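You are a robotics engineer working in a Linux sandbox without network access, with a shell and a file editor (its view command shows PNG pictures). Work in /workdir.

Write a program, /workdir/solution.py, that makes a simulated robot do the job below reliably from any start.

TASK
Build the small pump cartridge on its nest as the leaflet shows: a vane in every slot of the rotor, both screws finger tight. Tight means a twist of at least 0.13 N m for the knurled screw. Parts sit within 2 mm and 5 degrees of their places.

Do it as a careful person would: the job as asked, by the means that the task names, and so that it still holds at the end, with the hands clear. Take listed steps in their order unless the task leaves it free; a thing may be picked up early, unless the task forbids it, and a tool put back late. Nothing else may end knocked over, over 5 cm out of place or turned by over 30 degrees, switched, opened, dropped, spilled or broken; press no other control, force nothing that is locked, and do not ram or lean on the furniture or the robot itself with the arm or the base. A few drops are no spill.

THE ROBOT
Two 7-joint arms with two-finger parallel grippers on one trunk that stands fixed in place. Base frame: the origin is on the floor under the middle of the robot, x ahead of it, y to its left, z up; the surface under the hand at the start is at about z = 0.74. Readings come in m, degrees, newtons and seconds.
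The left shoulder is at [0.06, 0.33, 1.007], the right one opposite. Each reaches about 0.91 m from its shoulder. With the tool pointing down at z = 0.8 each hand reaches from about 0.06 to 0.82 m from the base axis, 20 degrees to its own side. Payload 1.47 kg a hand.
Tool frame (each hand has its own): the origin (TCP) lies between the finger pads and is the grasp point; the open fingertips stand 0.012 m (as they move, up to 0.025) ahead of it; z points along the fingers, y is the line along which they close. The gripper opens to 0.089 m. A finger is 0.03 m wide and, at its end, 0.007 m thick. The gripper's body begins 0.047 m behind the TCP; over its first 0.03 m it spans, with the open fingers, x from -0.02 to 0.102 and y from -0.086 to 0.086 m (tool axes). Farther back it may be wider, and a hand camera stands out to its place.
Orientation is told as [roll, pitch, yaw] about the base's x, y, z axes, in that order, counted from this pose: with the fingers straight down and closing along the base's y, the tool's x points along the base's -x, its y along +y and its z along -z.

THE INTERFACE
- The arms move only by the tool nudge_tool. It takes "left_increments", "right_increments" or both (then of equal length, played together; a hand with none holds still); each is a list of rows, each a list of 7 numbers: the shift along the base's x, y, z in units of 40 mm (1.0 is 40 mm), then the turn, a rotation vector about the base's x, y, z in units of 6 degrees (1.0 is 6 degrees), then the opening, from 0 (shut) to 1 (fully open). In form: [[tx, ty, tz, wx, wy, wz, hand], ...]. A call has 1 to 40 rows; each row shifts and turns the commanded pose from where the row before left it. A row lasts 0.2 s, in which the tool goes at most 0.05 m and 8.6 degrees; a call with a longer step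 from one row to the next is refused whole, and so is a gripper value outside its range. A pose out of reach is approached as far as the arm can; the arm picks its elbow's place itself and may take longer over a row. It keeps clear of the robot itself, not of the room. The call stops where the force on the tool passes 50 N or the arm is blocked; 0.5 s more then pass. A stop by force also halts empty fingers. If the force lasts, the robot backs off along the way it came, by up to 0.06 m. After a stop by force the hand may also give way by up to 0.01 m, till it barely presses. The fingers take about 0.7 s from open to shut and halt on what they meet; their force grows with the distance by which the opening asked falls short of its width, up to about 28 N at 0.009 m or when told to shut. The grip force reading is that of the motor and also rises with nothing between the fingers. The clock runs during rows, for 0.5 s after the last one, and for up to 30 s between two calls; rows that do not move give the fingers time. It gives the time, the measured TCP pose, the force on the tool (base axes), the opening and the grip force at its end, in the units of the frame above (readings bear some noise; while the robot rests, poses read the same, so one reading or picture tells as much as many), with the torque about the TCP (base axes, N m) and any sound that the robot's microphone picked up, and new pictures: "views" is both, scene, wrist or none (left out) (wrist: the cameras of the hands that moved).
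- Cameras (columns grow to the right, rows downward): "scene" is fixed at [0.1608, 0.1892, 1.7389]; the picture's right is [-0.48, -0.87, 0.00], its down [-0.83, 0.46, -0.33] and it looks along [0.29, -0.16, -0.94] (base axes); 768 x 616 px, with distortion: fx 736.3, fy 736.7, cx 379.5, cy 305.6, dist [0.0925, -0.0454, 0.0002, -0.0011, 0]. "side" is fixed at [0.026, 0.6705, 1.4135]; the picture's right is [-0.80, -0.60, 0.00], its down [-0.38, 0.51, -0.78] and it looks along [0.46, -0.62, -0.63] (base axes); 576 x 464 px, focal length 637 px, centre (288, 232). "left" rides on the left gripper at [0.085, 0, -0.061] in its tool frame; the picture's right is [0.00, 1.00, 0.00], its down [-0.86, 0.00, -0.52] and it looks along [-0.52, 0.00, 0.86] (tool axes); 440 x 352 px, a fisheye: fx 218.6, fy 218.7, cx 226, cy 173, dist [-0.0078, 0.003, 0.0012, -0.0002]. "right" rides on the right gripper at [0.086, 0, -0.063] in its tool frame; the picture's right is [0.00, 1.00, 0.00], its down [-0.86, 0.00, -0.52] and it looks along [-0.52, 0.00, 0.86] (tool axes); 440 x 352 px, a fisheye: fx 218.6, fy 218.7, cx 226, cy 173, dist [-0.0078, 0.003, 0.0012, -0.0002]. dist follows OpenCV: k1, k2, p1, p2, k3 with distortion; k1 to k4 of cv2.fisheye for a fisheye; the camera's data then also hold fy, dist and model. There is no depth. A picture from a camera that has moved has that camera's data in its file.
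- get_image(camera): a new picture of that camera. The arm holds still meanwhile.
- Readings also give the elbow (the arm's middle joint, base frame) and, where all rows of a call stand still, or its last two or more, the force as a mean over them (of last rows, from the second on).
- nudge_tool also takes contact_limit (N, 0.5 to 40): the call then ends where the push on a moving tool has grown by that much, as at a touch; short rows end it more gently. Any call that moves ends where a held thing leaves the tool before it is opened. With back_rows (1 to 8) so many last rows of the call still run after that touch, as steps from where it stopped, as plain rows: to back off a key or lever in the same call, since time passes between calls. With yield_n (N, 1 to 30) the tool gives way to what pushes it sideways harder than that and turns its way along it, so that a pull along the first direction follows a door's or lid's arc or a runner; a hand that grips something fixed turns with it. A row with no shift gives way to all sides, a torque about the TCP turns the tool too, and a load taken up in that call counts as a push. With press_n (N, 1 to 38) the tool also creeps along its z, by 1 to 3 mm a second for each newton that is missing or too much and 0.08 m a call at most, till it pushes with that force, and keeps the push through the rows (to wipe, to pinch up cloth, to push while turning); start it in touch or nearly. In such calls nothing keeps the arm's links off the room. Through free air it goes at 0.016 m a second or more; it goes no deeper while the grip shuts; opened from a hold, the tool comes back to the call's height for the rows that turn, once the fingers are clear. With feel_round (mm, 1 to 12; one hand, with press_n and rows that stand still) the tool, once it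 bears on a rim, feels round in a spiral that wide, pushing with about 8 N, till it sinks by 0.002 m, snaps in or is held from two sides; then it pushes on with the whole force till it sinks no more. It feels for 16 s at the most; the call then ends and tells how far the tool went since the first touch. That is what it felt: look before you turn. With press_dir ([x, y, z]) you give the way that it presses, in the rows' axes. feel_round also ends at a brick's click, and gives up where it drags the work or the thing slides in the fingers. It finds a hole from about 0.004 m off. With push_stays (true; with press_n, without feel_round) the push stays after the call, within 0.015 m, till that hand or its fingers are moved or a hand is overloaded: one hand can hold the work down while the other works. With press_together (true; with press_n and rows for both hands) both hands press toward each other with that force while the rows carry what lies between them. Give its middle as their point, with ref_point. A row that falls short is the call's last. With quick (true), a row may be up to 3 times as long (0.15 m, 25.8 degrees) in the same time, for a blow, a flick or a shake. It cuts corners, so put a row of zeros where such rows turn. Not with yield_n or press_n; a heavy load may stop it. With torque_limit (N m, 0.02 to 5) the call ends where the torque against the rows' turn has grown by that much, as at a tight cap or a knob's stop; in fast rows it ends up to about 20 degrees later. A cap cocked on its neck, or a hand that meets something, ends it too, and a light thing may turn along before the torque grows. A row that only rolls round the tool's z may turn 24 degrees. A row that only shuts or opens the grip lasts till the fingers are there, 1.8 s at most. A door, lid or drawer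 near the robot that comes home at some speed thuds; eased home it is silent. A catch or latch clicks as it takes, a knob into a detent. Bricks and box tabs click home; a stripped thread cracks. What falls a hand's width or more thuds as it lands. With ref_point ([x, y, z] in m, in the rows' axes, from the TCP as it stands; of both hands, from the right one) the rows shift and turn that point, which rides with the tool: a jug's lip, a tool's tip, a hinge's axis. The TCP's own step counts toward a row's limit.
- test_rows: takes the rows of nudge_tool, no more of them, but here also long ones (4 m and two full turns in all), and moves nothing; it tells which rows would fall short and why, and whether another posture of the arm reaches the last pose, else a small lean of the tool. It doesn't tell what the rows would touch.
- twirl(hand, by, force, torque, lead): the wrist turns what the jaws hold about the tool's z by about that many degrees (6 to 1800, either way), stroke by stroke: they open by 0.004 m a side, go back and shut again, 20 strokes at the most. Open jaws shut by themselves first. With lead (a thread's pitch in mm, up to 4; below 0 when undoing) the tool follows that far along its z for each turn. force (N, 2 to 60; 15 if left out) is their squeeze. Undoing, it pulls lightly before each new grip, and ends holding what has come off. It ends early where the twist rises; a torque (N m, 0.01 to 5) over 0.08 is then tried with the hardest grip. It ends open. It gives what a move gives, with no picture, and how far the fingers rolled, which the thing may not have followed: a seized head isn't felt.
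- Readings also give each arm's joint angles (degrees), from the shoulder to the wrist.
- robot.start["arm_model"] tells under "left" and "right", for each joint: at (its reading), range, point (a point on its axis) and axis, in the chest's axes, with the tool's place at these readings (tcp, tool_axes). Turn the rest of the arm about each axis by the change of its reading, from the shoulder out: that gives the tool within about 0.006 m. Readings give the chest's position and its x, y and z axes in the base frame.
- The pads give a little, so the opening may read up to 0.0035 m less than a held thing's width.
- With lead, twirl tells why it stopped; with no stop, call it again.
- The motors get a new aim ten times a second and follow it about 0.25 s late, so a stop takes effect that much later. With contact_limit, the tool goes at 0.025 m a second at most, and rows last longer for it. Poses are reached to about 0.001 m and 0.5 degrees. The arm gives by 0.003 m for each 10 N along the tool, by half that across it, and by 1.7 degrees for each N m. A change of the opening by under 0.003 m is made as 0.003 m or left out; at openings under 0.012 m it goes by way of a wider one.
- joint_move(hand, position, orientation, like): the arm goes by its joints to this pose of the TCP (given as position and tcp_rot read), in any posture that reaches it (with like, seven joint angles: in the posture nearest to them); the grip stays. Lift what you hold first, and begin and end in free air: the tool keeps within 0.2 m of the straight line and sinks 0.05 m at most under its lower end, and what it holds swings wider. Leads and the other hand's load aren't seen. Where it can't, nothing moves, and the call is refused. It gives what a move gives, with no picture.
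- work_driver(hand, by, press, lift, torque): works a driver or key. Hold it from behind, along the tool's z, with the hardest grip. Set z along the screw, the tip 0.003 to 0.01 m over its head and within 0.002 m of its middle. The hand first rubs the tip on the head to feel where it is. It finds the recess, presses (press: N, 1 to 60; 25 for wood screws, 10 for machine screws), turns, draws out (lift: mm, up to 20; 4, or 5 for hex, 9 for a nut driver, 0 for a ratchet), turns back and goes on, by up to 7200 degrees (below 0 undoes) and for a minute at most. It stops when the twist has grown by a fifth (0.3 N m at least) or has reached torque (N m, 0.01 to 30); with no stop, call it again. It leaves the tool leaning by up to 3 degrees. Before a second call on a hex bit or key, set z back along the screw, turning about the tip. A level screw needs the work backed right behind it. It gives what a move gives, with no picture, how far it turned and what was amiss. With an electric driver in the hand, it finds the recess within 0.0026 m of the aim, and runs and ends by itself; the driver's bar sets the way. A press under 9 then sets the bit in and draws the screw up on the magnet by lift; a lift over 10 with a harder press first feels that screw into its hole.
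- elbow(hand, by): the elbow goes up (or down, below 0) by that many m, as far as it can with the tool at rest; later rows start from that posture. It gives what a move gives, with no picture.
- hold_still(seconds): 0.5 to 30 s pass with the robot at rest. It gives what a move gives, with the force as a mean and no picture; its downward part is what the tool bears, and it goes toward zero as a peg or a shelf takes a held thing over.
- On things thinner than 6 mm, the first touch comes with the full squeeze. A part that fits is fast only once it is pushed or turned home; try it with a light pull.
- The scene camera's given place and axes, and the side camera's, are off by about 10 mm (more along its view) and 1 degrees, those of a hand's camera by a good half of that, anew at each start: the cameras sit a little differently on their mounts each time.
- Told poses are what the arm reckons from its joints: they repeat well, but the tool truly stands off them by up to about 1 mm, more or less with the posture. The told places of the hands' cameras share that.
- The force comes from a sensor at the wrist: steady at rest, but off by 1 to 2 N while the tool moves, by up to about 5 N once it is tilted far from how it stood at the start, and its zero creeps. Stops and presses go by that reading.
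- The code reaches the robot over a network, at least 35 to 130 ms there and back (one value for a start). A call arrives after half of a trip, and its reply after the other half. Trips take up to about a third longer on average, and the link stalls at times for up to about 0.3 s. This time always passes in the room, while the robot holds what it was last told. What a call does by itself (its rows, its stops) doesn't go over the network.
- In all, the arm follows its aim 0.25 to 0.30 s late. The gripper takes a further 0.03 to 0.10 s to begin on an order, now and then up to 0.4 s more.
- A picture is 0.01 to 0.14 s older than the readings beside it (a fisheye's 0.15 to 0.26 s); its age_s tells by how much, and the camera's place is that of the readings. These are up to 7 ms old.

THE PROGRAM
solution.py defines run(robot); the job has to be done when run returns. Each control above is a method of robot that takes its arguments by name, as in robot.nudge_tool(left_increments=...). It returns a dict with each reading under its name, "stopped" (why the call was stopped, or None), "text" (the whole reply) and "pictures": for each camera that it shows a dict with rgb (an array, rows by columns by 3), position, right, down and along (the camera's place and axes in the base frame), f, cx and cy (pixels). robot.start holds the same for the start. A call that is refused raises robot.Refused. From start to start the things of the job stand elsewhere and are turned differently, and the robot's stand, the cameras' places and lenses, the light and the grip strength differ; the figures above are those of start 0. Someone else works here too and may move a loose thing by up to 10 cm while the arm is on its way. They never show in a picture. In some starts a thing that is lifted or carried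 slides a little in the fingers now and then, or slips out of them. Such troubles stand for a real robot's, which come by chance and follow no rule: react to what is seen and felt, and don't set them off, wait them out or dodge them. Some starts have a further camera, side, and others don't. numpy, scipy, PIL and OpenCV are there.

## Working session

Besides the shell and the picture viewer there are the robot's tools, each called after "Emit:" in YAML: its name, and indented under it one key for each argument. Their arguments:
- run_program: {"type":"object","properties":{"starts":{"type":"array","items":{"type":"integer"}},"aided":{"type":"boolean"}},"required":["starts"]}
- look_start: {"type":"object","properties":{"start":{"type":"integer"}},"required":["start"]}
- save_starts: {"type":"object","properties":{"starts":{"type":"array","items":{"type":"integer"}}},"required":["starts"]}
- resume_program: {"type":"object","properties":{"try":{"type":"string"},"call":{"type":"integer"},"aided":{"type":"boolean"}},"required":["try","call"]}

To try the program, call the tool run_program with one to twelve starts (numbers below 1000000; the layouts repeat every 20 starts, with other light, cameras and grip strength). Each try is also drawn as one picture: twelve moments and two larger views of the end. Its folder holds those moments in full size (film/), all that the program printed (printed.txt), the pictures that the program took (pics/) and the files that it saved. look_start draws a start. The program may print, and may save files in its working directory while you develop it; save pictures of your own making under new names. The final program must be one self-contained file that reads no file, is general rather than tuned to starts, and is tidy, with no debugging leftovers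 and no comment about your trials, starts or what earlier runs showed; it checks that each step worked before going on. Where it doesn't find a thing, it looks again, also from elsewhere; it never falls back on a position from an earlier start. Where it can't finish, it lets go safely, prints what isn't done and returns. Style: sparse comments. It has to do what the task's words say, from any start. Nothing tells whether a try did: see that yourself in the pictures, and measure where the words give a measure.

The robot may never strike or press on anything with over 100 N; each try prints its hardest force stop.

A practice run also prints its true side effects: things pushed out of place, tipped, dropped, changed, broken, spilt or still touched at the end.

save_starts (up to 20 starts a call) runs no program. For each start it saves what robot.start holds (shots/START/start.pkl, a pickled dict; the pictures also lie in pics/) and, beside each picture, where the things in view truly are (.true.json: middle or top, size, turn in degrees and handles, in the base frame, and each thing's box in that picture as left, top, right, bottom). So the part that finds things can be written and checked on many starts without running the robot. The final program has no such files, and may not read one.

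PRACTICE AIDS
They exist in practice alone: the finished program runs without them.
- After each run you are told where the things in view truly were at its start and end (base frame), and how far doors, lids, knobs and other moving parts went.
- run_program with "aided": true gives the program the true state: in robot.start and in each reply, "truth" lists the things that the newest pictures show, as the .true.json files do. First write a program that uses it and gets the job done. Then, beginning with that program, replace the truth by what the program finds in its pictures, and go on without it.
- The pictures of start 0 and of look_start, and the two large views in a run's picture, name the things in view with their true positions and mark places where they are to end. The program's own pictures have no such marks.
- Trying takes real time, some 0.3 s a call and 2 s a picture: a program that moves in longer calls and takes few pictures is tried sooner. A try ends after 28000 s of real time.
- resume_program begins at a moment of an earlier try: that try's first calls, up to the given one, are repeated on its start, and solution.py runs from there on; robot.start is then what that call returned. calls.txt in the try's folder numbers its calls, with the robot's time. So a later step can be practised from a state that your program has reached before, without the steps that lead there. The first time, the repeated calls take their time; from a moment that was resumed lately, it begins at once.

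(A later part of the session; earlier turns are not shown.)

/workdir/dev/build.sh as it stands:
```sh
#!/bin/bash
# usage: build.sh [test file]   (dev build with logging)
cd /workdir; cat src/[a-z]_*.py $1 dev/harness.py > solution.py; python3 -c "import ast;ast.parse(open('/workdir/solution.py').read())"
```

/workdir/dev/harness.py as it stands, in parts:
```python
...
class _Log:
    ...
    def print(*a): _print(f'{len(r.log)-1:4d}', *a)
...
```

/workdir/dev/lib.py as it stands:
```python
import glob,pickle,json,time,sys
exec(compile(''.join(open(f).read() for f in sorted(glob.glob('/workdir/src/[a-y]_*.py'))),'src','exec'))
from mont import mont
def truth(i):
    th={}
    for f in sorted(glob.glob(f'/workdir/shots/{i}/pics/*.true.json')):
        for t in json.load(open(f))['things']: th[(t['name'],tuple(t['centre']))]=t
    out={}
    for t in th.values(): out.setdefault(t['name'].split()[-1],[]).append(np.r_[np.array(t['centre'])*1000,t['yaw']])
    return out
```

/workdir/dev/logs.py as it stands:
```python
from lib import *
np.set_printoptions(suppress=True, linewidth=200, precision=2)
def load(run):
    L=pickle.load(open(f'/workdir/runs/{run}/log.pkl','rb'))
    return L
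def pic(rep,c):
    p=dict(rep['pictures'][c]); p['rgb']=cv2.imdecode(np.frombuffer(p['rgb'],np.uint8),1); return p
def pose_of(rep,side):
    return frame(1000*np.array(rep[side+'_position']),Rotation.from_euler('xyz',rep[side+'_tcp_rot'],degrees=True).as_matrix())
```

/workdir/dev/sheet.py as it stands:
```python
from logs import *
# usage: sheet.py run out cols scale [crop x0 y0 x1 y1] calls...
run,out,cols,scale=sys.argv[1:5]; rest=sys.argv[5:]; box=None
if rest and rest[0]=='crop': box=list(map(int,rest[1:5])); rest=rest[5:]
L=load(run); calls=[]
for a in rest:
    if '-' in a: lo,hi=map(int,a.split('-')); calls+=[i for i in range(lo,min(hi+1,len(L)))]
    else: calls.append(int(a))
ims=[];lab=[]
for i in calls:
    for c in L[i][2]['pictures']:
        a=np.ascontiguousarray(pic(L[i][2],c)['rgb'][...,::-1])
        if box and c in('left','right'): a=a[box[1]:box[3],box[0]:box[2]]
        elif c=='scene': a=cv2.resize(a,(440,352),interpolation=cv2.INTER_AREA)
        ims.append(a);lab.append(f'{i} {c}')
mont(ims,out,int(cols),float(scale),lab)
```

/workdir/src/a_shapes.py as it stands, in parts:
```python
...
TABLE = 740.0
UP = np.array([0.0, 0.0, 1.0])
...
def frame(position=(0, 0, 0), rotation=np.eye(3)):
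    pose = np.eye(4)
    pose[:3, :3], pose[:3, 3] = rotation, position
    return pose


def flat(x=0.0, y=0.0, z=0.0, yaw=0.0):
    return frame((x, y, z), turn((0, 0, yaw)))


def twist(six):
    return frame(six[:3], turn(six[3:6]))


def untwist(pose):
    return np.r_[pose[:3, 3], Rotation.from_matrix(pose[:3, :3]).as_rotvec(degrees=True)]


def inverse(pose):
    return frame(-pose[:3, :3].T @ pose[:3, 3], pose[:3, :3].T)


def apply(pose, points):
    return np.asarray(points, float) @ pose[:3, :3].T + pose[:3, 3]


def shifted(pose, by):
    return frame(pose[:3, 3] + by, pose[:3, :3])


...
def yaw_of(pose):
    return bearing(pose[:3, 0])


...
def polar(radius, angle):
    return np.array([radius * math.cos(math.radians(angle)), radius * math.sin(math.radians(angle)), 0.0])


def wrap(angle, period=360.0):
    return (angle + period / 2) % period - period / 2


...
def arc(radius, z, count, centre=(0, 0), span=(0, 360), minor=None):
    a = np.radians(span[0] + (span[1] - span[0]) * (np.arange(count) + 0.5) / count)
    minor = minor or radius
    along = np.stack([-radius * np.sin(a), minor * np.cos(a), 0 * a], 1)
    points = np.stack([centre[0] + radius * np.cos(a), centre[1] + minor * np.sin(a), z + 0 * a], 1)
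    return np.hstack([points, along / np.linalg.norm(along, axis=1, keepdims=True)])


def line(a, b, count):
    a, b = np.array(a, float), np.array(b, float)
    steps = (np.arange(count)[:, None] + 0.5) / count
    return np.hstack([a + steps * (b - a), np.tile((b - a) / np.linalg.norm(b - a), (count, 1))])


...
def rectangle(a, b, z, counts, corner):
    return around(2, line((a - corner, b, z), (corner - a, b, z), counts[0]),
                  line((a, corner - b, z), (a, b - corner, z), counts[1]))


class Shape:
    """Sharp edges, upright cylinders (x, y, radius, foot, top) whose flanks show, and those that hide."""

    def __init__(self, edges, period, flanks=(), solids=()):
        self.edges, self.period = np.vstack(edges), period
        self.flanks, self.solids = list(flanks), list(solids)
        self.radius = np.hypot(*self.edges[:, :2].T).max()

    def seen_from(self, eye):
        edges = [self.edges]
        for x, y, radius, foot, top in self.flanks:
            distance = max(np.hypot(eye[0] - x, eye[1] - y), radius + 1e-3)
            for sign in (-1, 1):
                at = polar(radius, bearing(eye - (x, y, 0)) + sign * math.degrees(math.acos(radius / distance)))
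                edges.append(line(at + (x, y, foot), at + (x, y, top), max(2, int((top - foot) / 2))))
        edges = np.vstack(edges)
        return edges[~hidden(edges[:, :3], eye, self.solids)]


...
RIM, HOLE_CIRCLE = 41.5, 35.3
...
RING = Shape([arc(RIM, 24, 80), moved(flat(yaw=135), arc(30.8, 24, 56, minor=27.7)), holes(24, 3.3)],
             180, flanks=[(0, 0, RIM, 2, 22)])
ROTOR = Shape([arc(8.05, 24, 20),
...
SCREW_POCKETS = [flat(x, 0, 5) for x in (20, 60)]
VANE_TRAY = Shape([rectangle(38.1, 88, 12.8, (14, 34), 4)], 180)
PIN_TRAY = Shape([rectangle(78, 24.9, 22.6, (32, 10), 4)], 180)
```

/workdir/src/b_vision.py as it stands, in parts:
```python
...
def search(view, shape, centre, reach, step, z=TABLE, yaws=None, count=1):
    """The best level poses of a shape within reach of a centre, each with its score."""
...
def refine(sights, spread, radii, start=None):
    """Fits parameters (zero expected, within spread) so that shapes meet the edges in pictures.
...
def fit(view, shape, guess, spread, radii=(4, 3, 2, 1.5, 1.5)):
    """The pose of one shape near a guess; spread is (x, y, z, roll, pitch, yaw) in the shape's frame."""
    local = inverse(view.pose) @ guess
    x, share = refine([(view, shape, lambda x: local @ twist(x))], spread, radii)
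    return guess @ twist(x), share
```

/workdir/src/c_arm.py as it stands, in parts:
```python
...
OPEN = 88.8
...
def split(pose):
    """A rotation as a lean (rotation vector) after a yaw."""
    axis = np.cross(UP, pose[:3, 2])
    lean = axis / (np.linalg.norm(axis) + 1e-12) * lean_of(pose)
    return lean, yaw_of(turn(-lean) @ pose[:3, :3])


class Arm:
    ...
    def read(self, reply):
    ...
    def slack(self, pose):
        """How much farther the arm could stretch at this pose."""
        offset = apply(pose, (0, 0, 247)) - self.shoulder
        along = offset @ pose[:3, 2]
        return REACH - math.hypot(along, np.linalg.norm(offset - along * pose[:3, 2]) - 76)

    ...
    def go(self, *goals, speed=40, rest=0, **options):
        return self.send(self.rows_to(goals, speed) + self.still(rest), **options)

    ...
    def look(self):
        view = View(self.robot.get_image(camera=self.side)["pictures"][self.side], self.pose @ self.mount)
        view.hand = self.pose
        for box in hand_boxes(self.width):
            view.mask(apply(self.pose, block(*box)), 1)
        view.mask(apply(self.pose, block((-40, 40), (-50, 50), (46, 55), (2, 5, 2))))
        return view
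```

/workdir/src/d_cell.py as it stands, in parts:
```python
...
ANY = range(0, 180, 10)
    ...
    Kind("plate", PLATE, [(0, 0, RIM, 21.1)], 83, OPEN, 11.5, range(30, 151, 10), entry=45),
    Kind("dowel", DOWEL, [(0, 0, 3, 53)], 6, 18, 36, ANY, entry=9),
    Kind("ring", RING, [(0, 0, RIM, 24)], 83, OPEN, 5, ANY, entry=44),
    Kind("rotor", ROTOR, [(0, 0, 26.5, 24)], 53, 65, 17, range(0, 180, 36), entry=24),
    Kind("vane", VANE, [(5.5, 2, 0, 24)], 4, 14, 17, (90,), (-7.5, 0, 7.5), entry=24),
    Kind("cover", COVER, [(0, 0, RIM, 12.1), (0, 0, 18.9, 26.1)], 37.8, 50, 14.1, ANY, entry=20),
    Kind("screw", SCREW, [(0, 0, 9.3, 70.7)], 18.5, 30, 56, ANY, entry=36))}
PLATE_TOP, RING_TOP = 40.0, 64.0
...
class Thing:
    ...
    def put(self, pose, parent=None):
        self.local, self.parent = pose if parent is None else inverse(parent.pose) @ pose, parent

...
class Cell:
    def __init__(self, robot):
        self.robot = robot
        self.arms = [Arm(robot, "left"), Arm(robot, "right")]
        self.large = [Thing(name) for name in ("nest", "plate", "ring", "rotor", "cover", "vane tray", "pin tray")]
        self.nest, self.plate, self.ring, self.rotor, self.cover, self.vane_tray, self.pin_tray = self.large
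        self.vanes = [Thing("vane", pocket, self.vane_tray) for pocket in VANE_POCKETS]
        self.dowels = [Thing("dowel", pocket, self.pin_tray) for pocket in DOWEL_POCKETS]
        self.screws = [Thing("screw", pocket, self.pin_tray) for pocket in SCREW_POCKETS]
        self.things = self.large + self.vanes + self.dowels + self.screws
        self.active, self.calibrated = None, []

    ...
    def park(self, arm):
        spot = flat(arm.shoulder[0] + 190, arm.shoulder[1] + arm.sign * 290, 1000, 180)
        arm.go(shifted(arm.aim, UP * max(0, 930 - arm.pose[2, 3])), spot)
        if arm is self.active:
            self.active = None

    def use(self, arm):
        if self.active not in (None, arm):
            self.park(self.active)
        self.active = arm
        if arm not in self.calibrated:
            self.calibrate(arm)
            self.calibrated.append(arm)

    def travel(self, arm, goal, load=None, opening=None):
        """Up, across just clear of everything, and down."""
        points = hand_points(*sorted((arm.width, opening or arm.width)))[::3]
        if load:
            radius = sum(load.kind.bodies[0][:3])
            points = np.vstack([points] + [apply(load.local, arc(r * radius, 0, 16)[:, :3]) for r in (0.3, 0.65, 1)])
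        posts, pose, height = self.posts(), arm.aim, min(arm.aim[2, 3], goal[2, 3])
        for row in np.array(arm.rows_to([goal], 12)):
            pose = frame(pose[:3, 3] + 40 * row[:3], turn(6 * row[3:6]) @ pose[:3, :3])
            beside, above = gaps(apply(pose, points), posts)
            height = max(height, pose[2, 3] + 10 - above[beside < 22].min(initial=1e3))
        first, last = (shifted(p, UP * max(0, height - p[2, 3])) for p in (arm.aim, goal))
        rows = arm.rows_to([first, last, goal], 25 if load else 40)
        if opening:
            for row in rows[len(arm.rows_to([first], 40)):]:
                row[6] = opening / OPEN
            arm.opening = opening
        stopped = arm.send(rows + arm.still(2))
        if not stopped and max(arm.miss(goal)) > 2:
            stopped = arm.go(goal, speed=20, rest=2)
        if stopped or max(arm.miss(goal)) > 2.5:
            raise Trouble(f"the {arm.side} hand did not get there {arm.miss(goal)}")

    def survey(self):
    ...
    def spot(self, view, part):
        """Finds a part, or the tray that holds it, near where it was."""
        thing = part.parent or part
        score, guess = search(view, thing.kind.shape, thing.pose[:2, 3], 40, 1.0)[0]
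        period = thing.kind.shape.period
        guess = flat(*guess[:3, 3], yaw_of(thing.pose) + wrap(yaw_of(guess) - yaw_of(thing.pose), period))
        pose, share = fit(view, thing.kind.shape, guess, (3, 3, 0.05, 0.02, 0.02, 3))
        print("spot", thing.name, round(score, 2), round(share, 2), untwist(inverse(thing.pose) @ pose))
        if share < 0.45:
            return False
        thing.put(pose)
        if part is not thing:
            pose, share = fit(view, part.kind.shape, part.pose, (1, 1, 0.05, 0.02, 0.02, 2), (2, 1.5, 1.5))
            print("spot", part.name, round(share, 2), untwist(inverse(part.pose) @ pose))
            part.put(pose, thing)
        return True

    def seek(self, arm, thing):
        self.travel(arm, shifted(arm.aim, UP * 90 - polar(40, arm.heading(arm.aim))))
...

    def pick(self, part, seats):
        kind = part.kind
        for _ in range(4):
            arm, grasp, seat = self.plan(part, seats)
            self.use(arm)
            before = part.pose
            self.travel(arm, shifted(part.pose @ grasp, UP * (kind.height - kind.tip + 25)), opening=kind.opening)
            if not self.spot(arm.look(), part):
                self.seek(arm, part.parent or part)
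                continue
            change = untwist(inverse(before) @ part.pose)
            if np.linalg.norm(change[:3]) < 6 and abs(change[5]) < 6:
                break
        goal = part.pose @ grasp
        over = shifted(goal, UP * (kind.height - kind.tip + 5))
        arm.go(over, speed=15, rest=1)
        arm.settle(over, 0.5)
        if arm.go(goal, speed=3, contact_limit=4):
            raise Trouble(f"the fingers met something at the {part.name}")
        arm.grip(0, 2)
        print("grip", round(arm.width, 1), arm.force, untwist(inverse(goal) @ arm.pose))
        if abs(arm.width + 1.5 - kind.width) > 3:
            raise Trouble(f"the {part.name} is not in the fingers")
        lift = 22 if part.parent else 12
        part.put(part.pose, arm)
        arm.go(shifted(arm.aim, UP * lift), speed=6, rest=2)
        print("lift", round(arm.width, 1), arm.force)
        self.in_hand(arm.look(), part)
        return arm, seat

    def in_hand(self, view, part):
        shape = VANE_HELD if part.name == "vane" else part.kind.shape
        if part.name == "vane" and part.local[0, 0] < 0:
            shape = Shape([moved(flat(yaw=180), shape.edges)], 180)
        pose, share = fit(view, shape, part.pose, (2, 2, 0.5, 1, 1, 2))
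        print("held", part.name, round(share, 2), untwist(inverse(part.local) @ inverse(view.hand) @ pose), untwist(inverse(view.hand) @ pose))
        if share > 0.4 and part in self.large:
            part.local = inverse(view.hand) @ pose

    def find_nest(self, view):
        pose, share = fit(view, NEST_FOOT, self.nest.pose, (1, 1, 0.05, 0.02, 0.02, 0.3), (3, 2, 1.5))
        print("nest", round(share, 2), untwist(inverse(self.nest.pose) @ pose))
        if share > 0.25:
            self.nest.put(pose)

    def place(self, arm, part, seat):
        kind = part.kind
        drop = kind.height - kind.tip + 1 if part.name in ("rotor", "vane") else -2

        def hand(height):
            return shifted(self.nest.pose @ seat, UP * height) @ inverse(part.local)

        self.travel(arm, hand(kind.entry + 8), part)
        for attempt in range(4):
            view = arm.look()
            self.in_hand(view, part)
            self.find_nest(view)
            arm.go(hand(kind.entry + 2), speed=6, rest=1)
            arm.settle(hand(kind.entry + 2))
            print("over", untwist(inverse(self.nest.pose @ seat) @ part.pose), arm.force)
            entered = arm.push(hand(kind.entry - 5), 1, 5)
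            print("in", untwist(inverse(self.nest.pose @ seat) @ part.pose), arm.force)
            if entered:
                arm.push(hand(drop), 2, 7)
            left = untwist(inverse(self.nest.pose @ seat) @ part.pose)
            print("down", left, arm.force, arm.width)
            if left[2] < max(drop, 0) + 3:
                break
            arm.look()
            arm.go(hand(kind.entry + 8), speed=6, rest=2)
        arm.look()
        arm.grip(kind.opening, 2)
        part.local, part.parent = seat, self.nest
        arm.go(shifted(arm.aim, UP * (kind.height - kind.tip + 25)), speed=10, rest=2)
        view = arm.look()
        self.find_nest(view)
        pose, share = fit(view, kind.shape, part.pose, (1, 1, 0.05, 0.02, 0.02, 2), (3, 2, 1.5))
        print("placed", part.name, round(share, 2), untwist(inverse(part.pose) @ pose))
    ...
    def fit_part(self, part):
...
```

```bash
cd /workdir; sed -n 17,20p runs/008_start0/printed.txt; python3 - <<'E'
import sys; sys.path.insert(0,'dev')
from logs import *
for run,idx in (('008_start0',range(276,280)),('008_start7',range(134,138))):
    L=load(run)
    for i in idx:
        n,kw,r=L[i]
        if 'left_position' in r:
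            print(i,r['time'],r['left_position'],r['left_gripper_width'],r['left_gripper_force'],r['left_wrist_force']); print((np.array(kw['left_increments'])[:9,:3]*40).round(1).tolist())
    print(L[idx[-1]][2]['text'])
    print([t for t in L[idx[-1]][2]['truth'] if t['tilt'] or 'rotor' in t['name']])
E
python3 dev/sheet.py 008_start0 v/a.png 4 1.9 crop 100 70 350 290 53-64 69-71 102-104 278
```

```text
  53 truth [('plate', [0.5, 0.05, 0.77], -90.0, 0, [0.759, 0.78])]
  53 plan dowel ('left', 5.0, 0, 0, 0, 20.0, 11.9, 330, 304)
  55 spot pin tray 0.33 0.94 [-5.69 -2.91  0.   -0.    0.   -1.5 ]
  55 spot dowel 0.45 [ 0.16  0.12  0.   -0.    0.    0.  ]
276 480.4 [0.4114, -0.0249, 0.7868] 0.0036 24.9 [0.2, 0.0, -0.1]
[[0.0, 0.0, 0.0], [0.0, 0.0, 0.0], [0.0, 0.0, 0.0]]
277 482.4 [0.4111, -0.0248, 0.8086] 0.0036 25.2 [0.0, 0.1, -0.2]
[[0.0, 0.0, 2.8], [0.0, 0.0, 5.5], [0.0, 0.0, 5.5], [0.0, 0.0, 5.5], [0.0, 0.0, 2.8], [0.0, 0.0, 0.0], [0.0, 0.0, 0.0]]
279 484.1 [0.4163, -0.0216, 0.8762] 0.0 22.9 [0.0, 0.1, -0.1]
[[0.0, 0.0, 11.2], [0.0, 0.0, 22.4], [0.0, 0.0, 22.4], [0.0, 0.0, 11.2], [10.1, 5.8, 0.0], [20.3, 11.6, 0.0], [20.3, 11.6, 0.0], [20.3, 11.6, 0.0], [20.3, 11.6, 0.0]]
time: 484.1
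left_position: [0.4163, -0.0216, 0.8762]
left_tcp_rot: [0.1, 0.0, 150.6]
left_wrist_force: [0.0, 0.1, -0.1]
left_wrist_torque: [-0.01, 0.0, -0.01]
left_gripper_width: 0.0
left_gripper_force: 22.9
left_joint angles: [31.2, 12.3, 14.0, 117.9, -3.7, 50.2, 17.8]
left_elbow: [0.1491, 0.261, 1.2821]
right_position: [0.2497, -0.6205, 1.0004]
right_tcp_rot: [0.0, 0.0, 179.7]
right_wrist_force: [0.4, 0.2, 0.0]
right_wrist_torque: [-0.01, 0.05, 0.0]
right_gripper_width: 0.018
right_gripper_force: 0.0
right_joint angles: [-29.9, -27.5, -22.9, 135.4, -11.0, 70.6, -46.4]
right_elbow: [-0.0301, -0.302, 1.2889]
left joints allow a turn about the tool's z of: [200.0, -160.0]
chest position: [-0.0001, -0.0001, 1.0071]
chest axes: [[1.0, 0.0, 0.0], [0.0, 1.0, 0.0001], [0.0, -0.0001, 1.0]]
stopped in row 5 (left hand): the held thing left the tool; the commanded pose is now the measured one
[{'name': 'slotted rotor', 'centre': [0.5, 0.05, 0.792], 'size': [0.053, 0.053, 0.024], 'yaw': 89.0, 'tilt': 0, 'foot_top_z': [0.78, 0.804]}, {'name': 'small vane', 'centre': [0.377, 0.017, 0.742], 'size': [0.011, 0.004, 0.024], 'yaw': -37.0, 'tilt': 90, 'foot_top_z': [0.74, 0.744]}, {'name': 'short dowel', 'centre': [0.432, 0.003, 0.743], 'size': [0.006, 0.006, 0.053], 'yaw': 34.0, 'tilt': 90, 'foot_top_z': [0.739, 0.747]}]
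134 243.9 [0.4069, -0.0609, 0.7782] 0.0532 27.9 [-0.1, 0.2, 0.6]
[[0.0, 0.0, 0.0], [0.0, 0.0, 0.0], [0.0, 0.0, 0.0]]
135 245.4 [0.4068, -0.0601, 0.7898] 0.0532 27.9 [-0.1, -0.2, -2.5]
[[0.0, 0.0, 3.0], [0.0, 0.0, 6.0], [0.0, 0.0, 3.0], [0.0, 0.0, 0.0], [0.0, 0.0, 0.0]]
137 247.6 [0.4275, -0.0523, 0.8714] 0.0 20.8 [0.0, 0.1, 0.2]
[[0.0, 0.0, 10.2], [0.0, 0.0, 20.4], [0.0, 0.0, 20.4], [0.0, 0.0, 20.4], [0.0, 0.0, 10.2], [10.3, 4.3, 0.0], [20.5, 8.6, 0.0], [20.5, 8.6, 0.0], [20.5, 8.6, 0.0]]
time: 247.6
left_position: [0.4275, -0.0523, 0.8714]
left_tcp_rot: [0.2, 0.1, 115.9]
left_wrist_force: [0.0, 0.1, 0.2]
left_wrist_torque: [-0.01, 0.0, 0.0]
left_gripper_width: 0.0
left_gripper_force: 20.8
left_joint angles: [12.9, 21.3, 36.4, 110.6, -15.3, 53.0, -7.4]
left_elbow: [0.195, 0.2672, 1.2651]
right_position: [0.2504, -0.6195, 1.0]
right_tcp_rot: [0.0, 0.0, -179.9]
right_wrist_force: [0.1, -0.3, 0.8]
right_wrist_torque: [0.04, 0.01, 0.0]
right_gripper_width: 0.018
right_gripper_force: 0.0
right_joint angles: [-70.9, -25.9, 12.2, 135.7, 5.6, 69.8, -61.9]
right_elbow: [0.0439, -0.249, 1.2931]
left joints allow a turn about the tool's z of: [190.0, -190.0]
chest position: [0.0, 0.0, 1.007]
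chest axes: [[1.0, 0.0, 0.0], [0.0, 1.0, -0.0001], [0.0, 0.0001, 1.0]]
stopped in row 7 (left hand): the held thing left the tool; the commanded pose is now the measured one
[{'name': 'slotted rotor', 'centre': [0.404, -0.069, 0.752], 'size': [0.053, 0.053, 0.024], 'yaw': 52.0, 'tilt': 0, 'foot_top_z': [0.74, 0.764]}, {'name': 'short dowel', 'centre': [0.514, 0.0, 0.798], 'size': [0.006, 0.006, 0.053], 'yaw': -90.0, 'tilt': 1, 'foot_top_z': [0.771, 0.824]}, {'name': 'short dowel', 'centre': [0.585, 0.0, 0.798], 'size': [0.006, 0.006, 0.053], 'yaw': -94.0, 'tilt': 1, 'foot_top_z': [0.771, 0.824]}]
```

View /workdir/v/a.png

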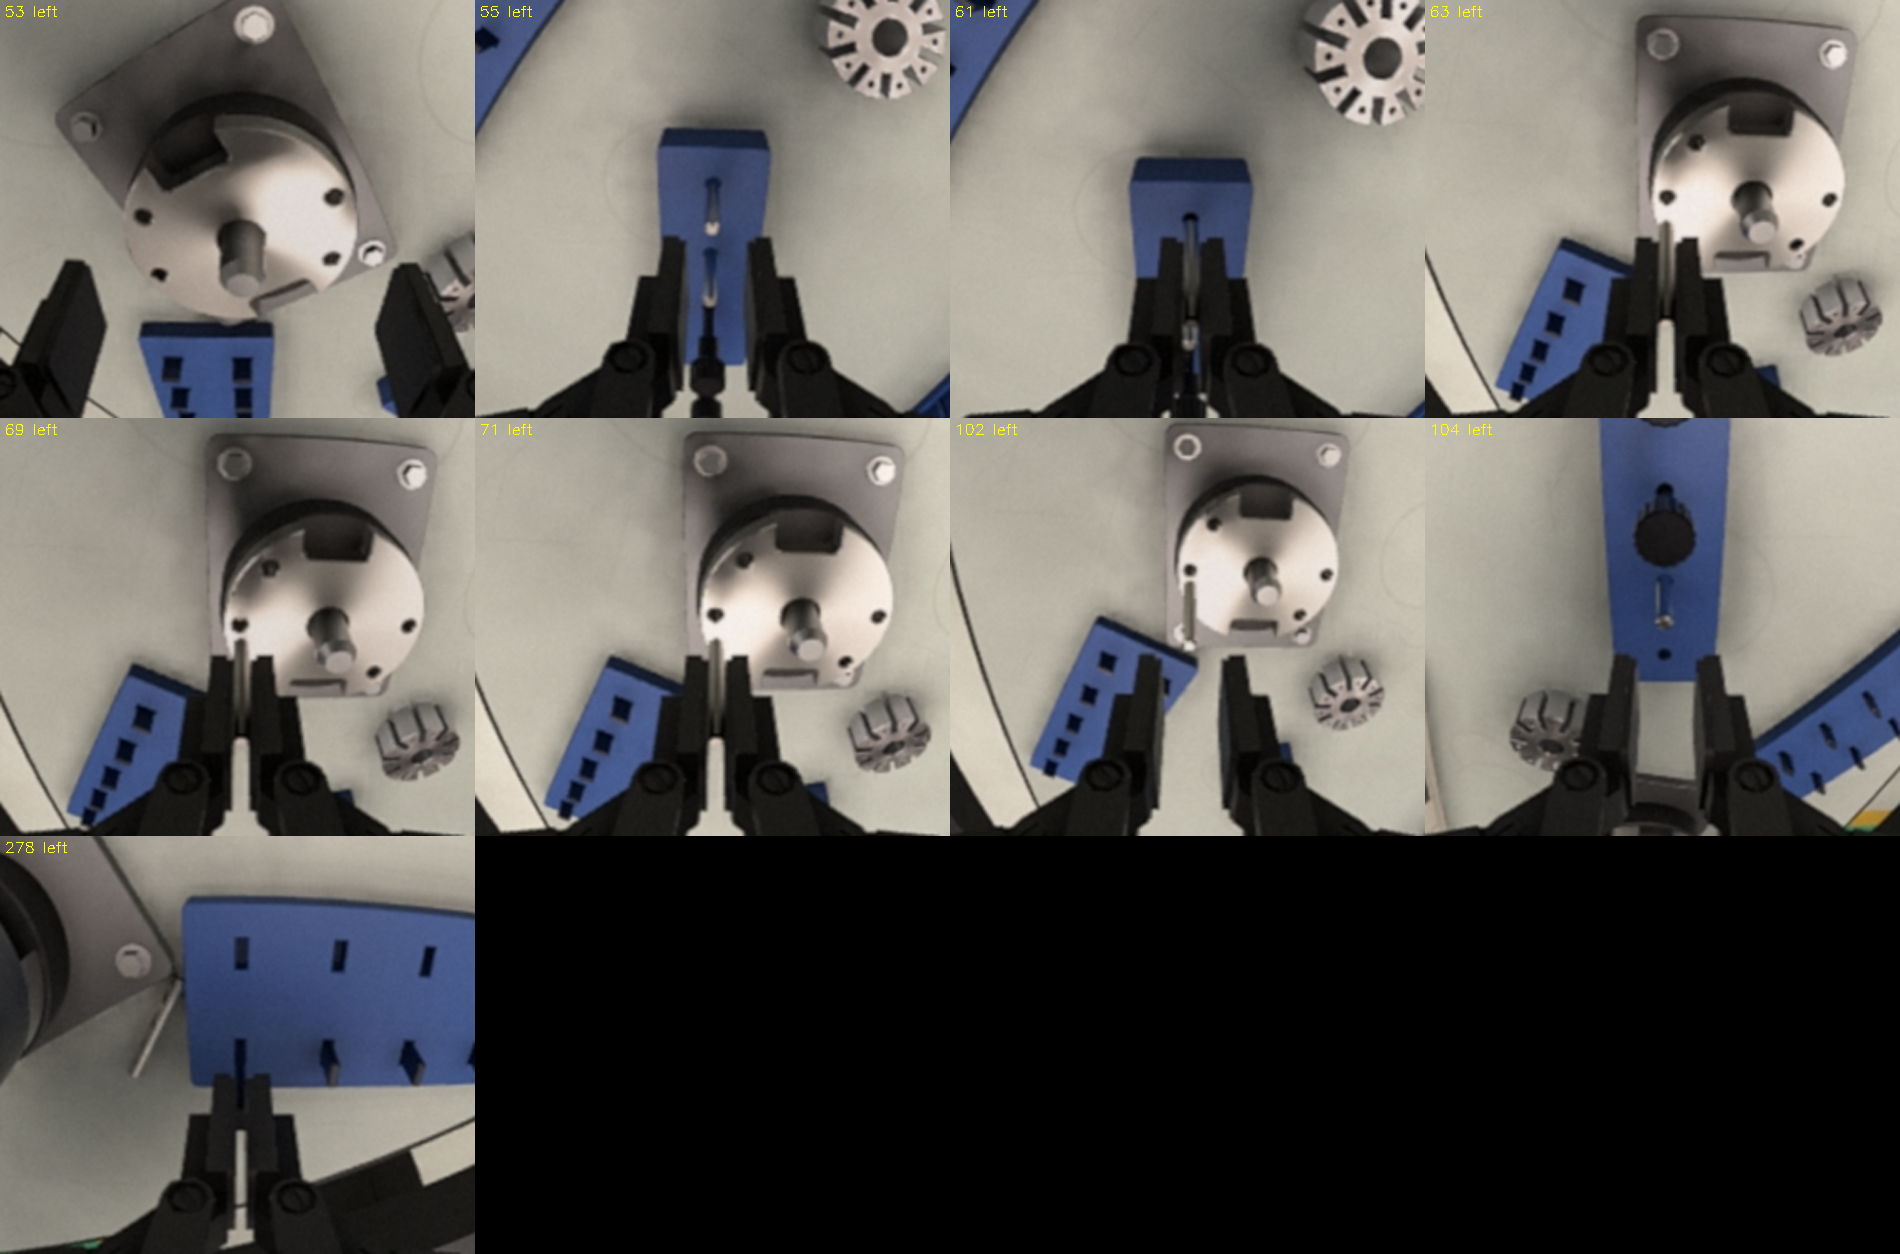

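```bash
cd /workdir; cat > dev/slides.py <<'E'
from logs import *
for run in sys.argv[1:]:
    L=load(run); print('==',run); prev={}; 
    for i,(n,kw,r) in enumerate(L):
        if 'left_position' not in r or not r.get('truth'): continue
        for s in('left','right'):
            h=pose_of(r,s); w=r[s+'_gripper_width']*1000
            if r.get('stopped') and 'as was asked' not in r['stopped'] and s+'_increments' in kw: print(i,r['time'],s,'STOP',r['stopped'][:60],h[:3,3])
            if r[s+'_gripper_force']>12 and w>2:
                c=[(np.linalg.norm(apply(inverse(h),np.array(t['centre'])*1000)-(0,0,-30)),k) for k,t in enumerate(r['truth'])]
                d,k=min(c); t=r['truth'][k]
                if d>40: continue
                q=np.r_[apply(inverse(h),np.array(t['centre'])*1000),t['tilt'],wrap(t['yaw']-yaw_of(h))]
                if s not in prev: prev[s]=q; t0=r['time']; 
                elif np.abs(q-prev[s])[:4].max()>1.9 or (abs(wrap(q[4]-prev[s][4]))>2.5 and 'dowel' not in t['name']):
                    print(i,r['time'],round(r['time']-t0,1),s,t['name'],prev[s],'->',q,'z',h[2,3]); prev[s]=q
            else: prev.pop(s,None)
E
cd dev; python3 slides.py 007_start0 008_start0 008_start7
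```

```text
== 007_start0
40 93.3 19.3 left outlet plate [  1.53  -0.13 -15.2    0.    29.5 ] -> [  1.78   1.33 -15.01   3.    30.1 ] z 800.0
44 100.2 26.2 left outlet plate [  1.78   1.33 -15.01   3.    30.1 ] -> [  1.28   0.27 -14.21   0.    30.  ] z 784.2
65 133.2 16.5 left short dowel [  -0.28   -0.21  -33.9     0.   -179.2 ] -> [  -0.01   -0.78  -32.8     2.   -179.7 ] z 830.8
162 286.8 56.0 right short dowel [ -0.1   -0.03 -32.7    0.   179.3 ] -> [ -0.14  -0.51 -32.5    2.   179.8 ] z 830.5
167 292.8 62.0 right short dowel [ -0.14  -0.51 -32.5    2.   179.8 ] -> [ -0.06   0.19 -32.7    0.   179.8 ] z 834.7
== 008_start0
124 241.2 15.5 right short dowel [  -0.42    0.35  -34.4     0.   -179.6 ] -> [  -0.07    0.41  -33.8     2.   -179.7 ] z 831.8
139 271.0 7.1 left small cam ring [ 0.4  -0.91 -7.1   0.   99.7 ] -> [ -0.18  -0.02 -10.     0.   101.5 ] z 851.0
141 272.4 8.5 left small cam ring [ -0.18  -0.02 -10.     0.   101.5 ] -> [  0.05  -1.26 -10.51   2.   102.  ] z 845.5
149 286.5 22.6 left outlet plate [  0.05  -1.26 -10.51   2.   102.  ] -> [  0.06  -0.02 -32.41   0.   -80.  ] z 802.4
279 484.1 left STOP stopped in row 5 (left hand): the held thing left the tool;  [416.3 -21.6 876.2]
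== 008_start7
125 232.2 19.5 left outlet plate [  0.27  -0.19  -6.9    0.   130.1 ] -> [  0.45  -0.4  -28.91   0.   130.6 ] z 798.9000000000001
137 247.6 left STOP stopped in row 7 (left hand): the held thing left the tool;  [427.5 -52.3 871.4]
```

```bash
cd /workdir; python3 dev/sheet.py 008_start0 v/a.png 4 2.1 crop 110 90 330 290 138-140 155 165-167 177 179-198 207-209 218 221 246 255 264 271
```

```text
(no output)
```

View /workdir/v/a.png

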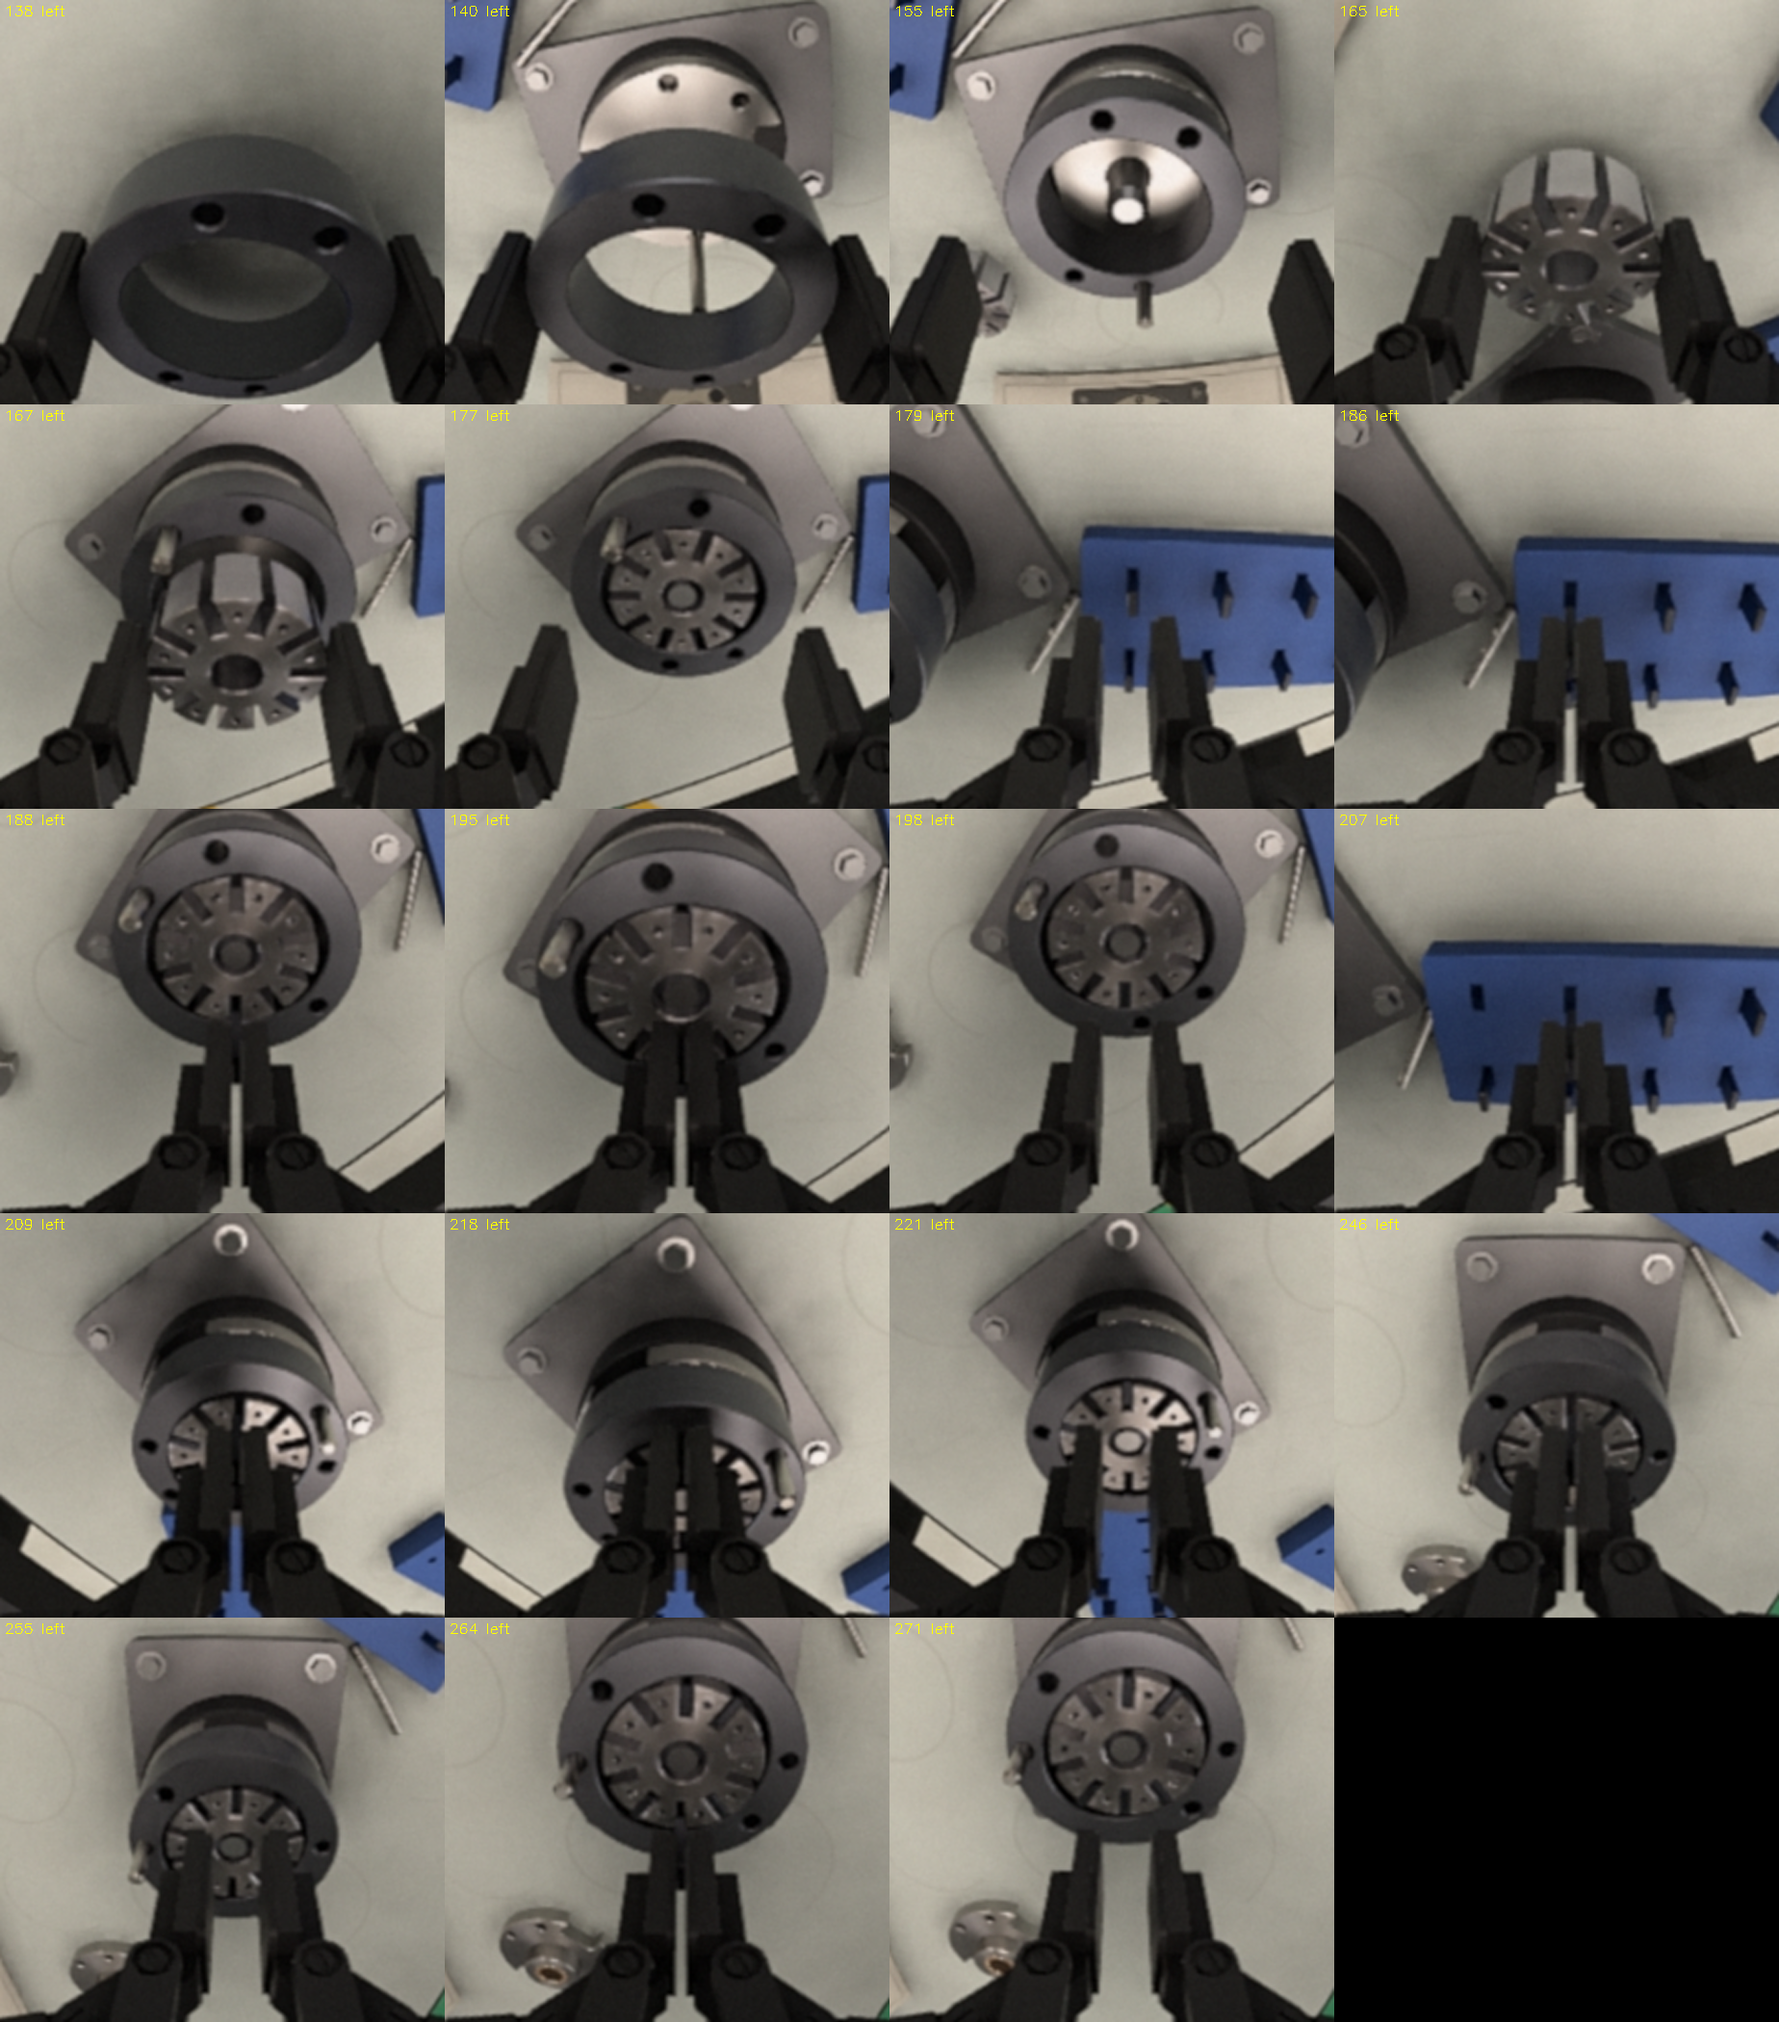

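```bash
cd /workdir; python3 - <<'E'
p='src/a_shapes.py'; s=open(p).read()
s=s.replace('''    """Sharp edges, upright cylinders (x, y, radius, foot, top) whose flanks show, and those that hide."""

    def __init__(self, edges, period, flanks=(), solids=()):
        self.edges, self.period = np.vstack(edges), period
''','''    """Top edges; skirts (the feet of walls, which face to their right); upright cylinders (x, y, radius, foot, top)
    whose flanks show; and such cylinders that hide what is behind them."""

    def __init__(self, edges, period, skirts=(), flanks=(), solids=()):
        self.edges, self.period = np.vstack(edges), period
        self.skirts = np.vstack([np.zeros((0, 6)), *skirts])
''').replace('''        edges = [self.edges]
''','''        ray = eye - self.skirts[:, :3]
        facing = (np.cross(self.skirts[:, 3:], UP) * ray).sum(1) / np.linalg.norm(ray, axis=1)
        edges = [self.edges, self.skirts[facing > 0.15]]
''').replace('line((a, corner - b, z), (a, b - corner, z), counts[1]))','line((a, corner - b, z), (a, b - corner, z), counts[1]))')
s=s.replace('line((a - corner, b, z), (corner - a, b, z), counts[0])','line((a - corner, b, z), (corner - a, b, z), counts[0])')
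s=s.replace("VANE_TRAY = Shape([rectangle(38.1, 88, 12.8, (14, 34), 4)], 180)","VANE_TRAY = Shape([rectangle(38.1, 88, 12.8, (20, 34), 4)], 180, [rectangle(38.1, 88, 0, (20, 34), 4)])")
s=s.replace("PIN_TRAY = Shape([rectangle(78, 24.9, 22.6, (32, 10), 4)], 180)","PIN_TRAY = Shape([rectangle(78, 24.9, 22.6, (32, 16), 4)], 180, [rectangle(78, 24.9, 0, (32, 16), 4)])")
s=s.replace("             180, flanks=[(0, 0, RIM, 2, 22)])","             180, [arc(RIM, 0.3, 70)], flanks=[(0, 0, RIM, 2, 22)])")
open(p,'w').write(s)

p='src/d_cell.py'; s=open(p).read()
s=s.replace('6, 18, 36, ANY','6, 18, 26, ANY').replace('83, OPEN, 5, ANY','83, OPEN, 3, ANY').replace('53, 65, 17,','53, 65, 11,').replace('4, 14, 17, (90,)','4, 14, 10.5, (90,)').replace('18.5, 30, 56,','18.5, 30, 50,')
s=s.replace('''        score, guess = search(view, thing.kind.shape, thing.pose[:2, 3], 40, 1.0)[0]
''','''        score, guess = search(view, thing.kind.shape, thing.pose[:2, 3], 40, 1.0)[0] if part is thing else (1, thing.pose)
''')
s=s.replace('''    def pick(self, part, seats):
        kind = part.kind
''','''    def inspect(self, thing):
        arm = max(self.arms, key=lambda arm: min(arm.slack(thing.pose), 40) + (arm is self.active))
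        self.use(arm)
        heading = arm.heading(thing.pose)
        spot = flat(*thing.pose[:2, 3], TABLE + 140, heading + arm.sign * 180) @ flat(45)
        while arm.slack(spot) < 20:
            spot = shifted(spot, -polar(5, heading))
        self.travel(arm, spot, opening=OPEN)
        view = arm.look()
        fits = [fit(view, thing.kind.shape, guess, (3, 3, 0.05, 0.02, 0.02, 3)) for _, guess in search(view, thing.kind.shape, thing.pose[:2, 3], 130, 1.3, count=3)]
        pose, share = max(fits, key=lambda f: f[1])
        pose = flat(*pose[:3, 3], yaw_of(thing.pose) + wrap(yaw_of(pose) - yaw_of(thing.pose), thing.kind.shape.period))
        print("inspect", thing.name, [round(f[1], 2) for f in fits], untwist(inverse(thing.pose) @ pose))
        thing.put(pose)
        self.inspected.append(thing)

    def pick(self, part, seats):
        kind = part.kind
        if part.parent and part.parent not in self.inspected:
            self.inspect(part.parent)
''').replace('self.seek(arm, part.parent or part)','self.inspect(part.parent or part)').replace('self.active, self.calibrated = None, []','self.active, self.calibrated, self.inspected = None, [], []')
a=s.index('    def in_hand'); b=s.index('    def find_nest')
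s=s[:a]+'''    def in_hand(self, view, part):
        if part not in self.large:
            return
        local = inverse(view.pose) @ view.hand @ flat(*part.local[:3, 3] + UP * part.kind.height / 2)
        rest = flat(z=-part.kind.height / 2) @ frame(rotation=part.local[:3, :3])
        x, share = max((refine([(view, part.kind.shape, lambda x: local @ twist(x) @ rest)], (2, 0.3, 5, 0.3, 2, 3), (4, 3, 2, 1.5, 1.5), (0, 0, -drop, 0, 0, 0))
                        for drop in (0, 3, 6, 9, 12)), key=lambda f: f[1])
        print("held", part.name, round(share, 2), x)
        if share > 0.4:
            part.local = inverse(view.hand) @ view.pose @ local @ twist(x) @ rest

'''+s[b:]
s=s.replace('self.travel(arm, hand(kind.entry + 8), part)','self.travel(arm, hand(kind.entry + 14), part)')
s=s.replace('arm.go(hand(kind.entry + 2), speed=6, rest=1)','arm.go(hand(kind.entry + 2), speed=3, contact_limit=4)')
s=s.replace('height = max(height, pose[2, 3] + 10 -','height = max(height, pose[2, 3] + (18 if load else 10) -')
s=s.replace('''in ("rotor", "vane") else -2''','''in ("rotor", "vane") else 3 if part.name == "screw" else -2''')
s=s.replace('''            if left[2] < max(drop, 0) + 3:''','''            if left[2] < max(drop, 0) + 3 + 10 * (part.name == "screw"):''')
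s=s.replace("arm.go(hand(kind.entry + 8), speed=6, rest=2)","arm.go(hand(kind.entry + 14), speed=6, rest=2)")
open(p,'w').write(s)
E
cat > dev/x3.py <<'E'

def run(robot):
    c = Cell(robot)
    for a in c.arms: c.park(a)
    c.survey()
    if c.pin_tray.pose[1, 0] > 0: c.pin_tray.put(c.pin_tray.pose @ flat(yaw=180))
    c.use(c.arms[1])
    c.use(c.arms[0])
    for p in [c.plate, *c.dowels, c.ring, c.rotor, *c.vanes, c.cover, *c.screws]:
        for attempt in range(3 if p in c.large else 1):
            before = p.pose
            try:
                c.fit_part(p); break
            except Trouble as e:
                print('TROUBLE', p.name, e); a = c.active
                a.read(robot.hold_still(seconds=2)); a.look()
                print([t for t in a.reply['truth'] if t['tilt'] > 3])
                p.put(flat(*a.pose[:2, 3], TABLE) if p in c.large else flat(0, 0, 0))
                a.go(shifted(a.aim, UP * 30))
                if p in c.large: c.inspect(p)
        if p.name == 'screw' and p.parent is c.nest:
            a = max(c.arms, key=lambda a: min(a.slack(shifted(p.pose, UP * 80)), 30) + (a is c.active)); c.use(a)
            g = flat(*p.pose[:2, 3], p.pose[2, 3] + 59 + 24.8, a.heading(p.pose) + a.sign * 180)
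            c.travel(a, shifted(g, UP * 30), opening=30); a.look()
            a.go(g, speed=3, contact_limit=4)
            for k in range(3):
                a.read(robot.twirl(hand=a.side, by=1080, force=15, torque=0.2, lead=1.0)); print(a.pose[:3, 3], a.width, a.reply['stopped'], a.reply['text'].split('chest axes')[1][50:]); a.aim = a.pose
                a.look()
            a.opening = a.width
            a.go(shifted(a.aim, UP * 40)); a.look()
    print('\n' * 3000)
E
dev/build.sh dev/x3.py
```

```text
(no output)
```

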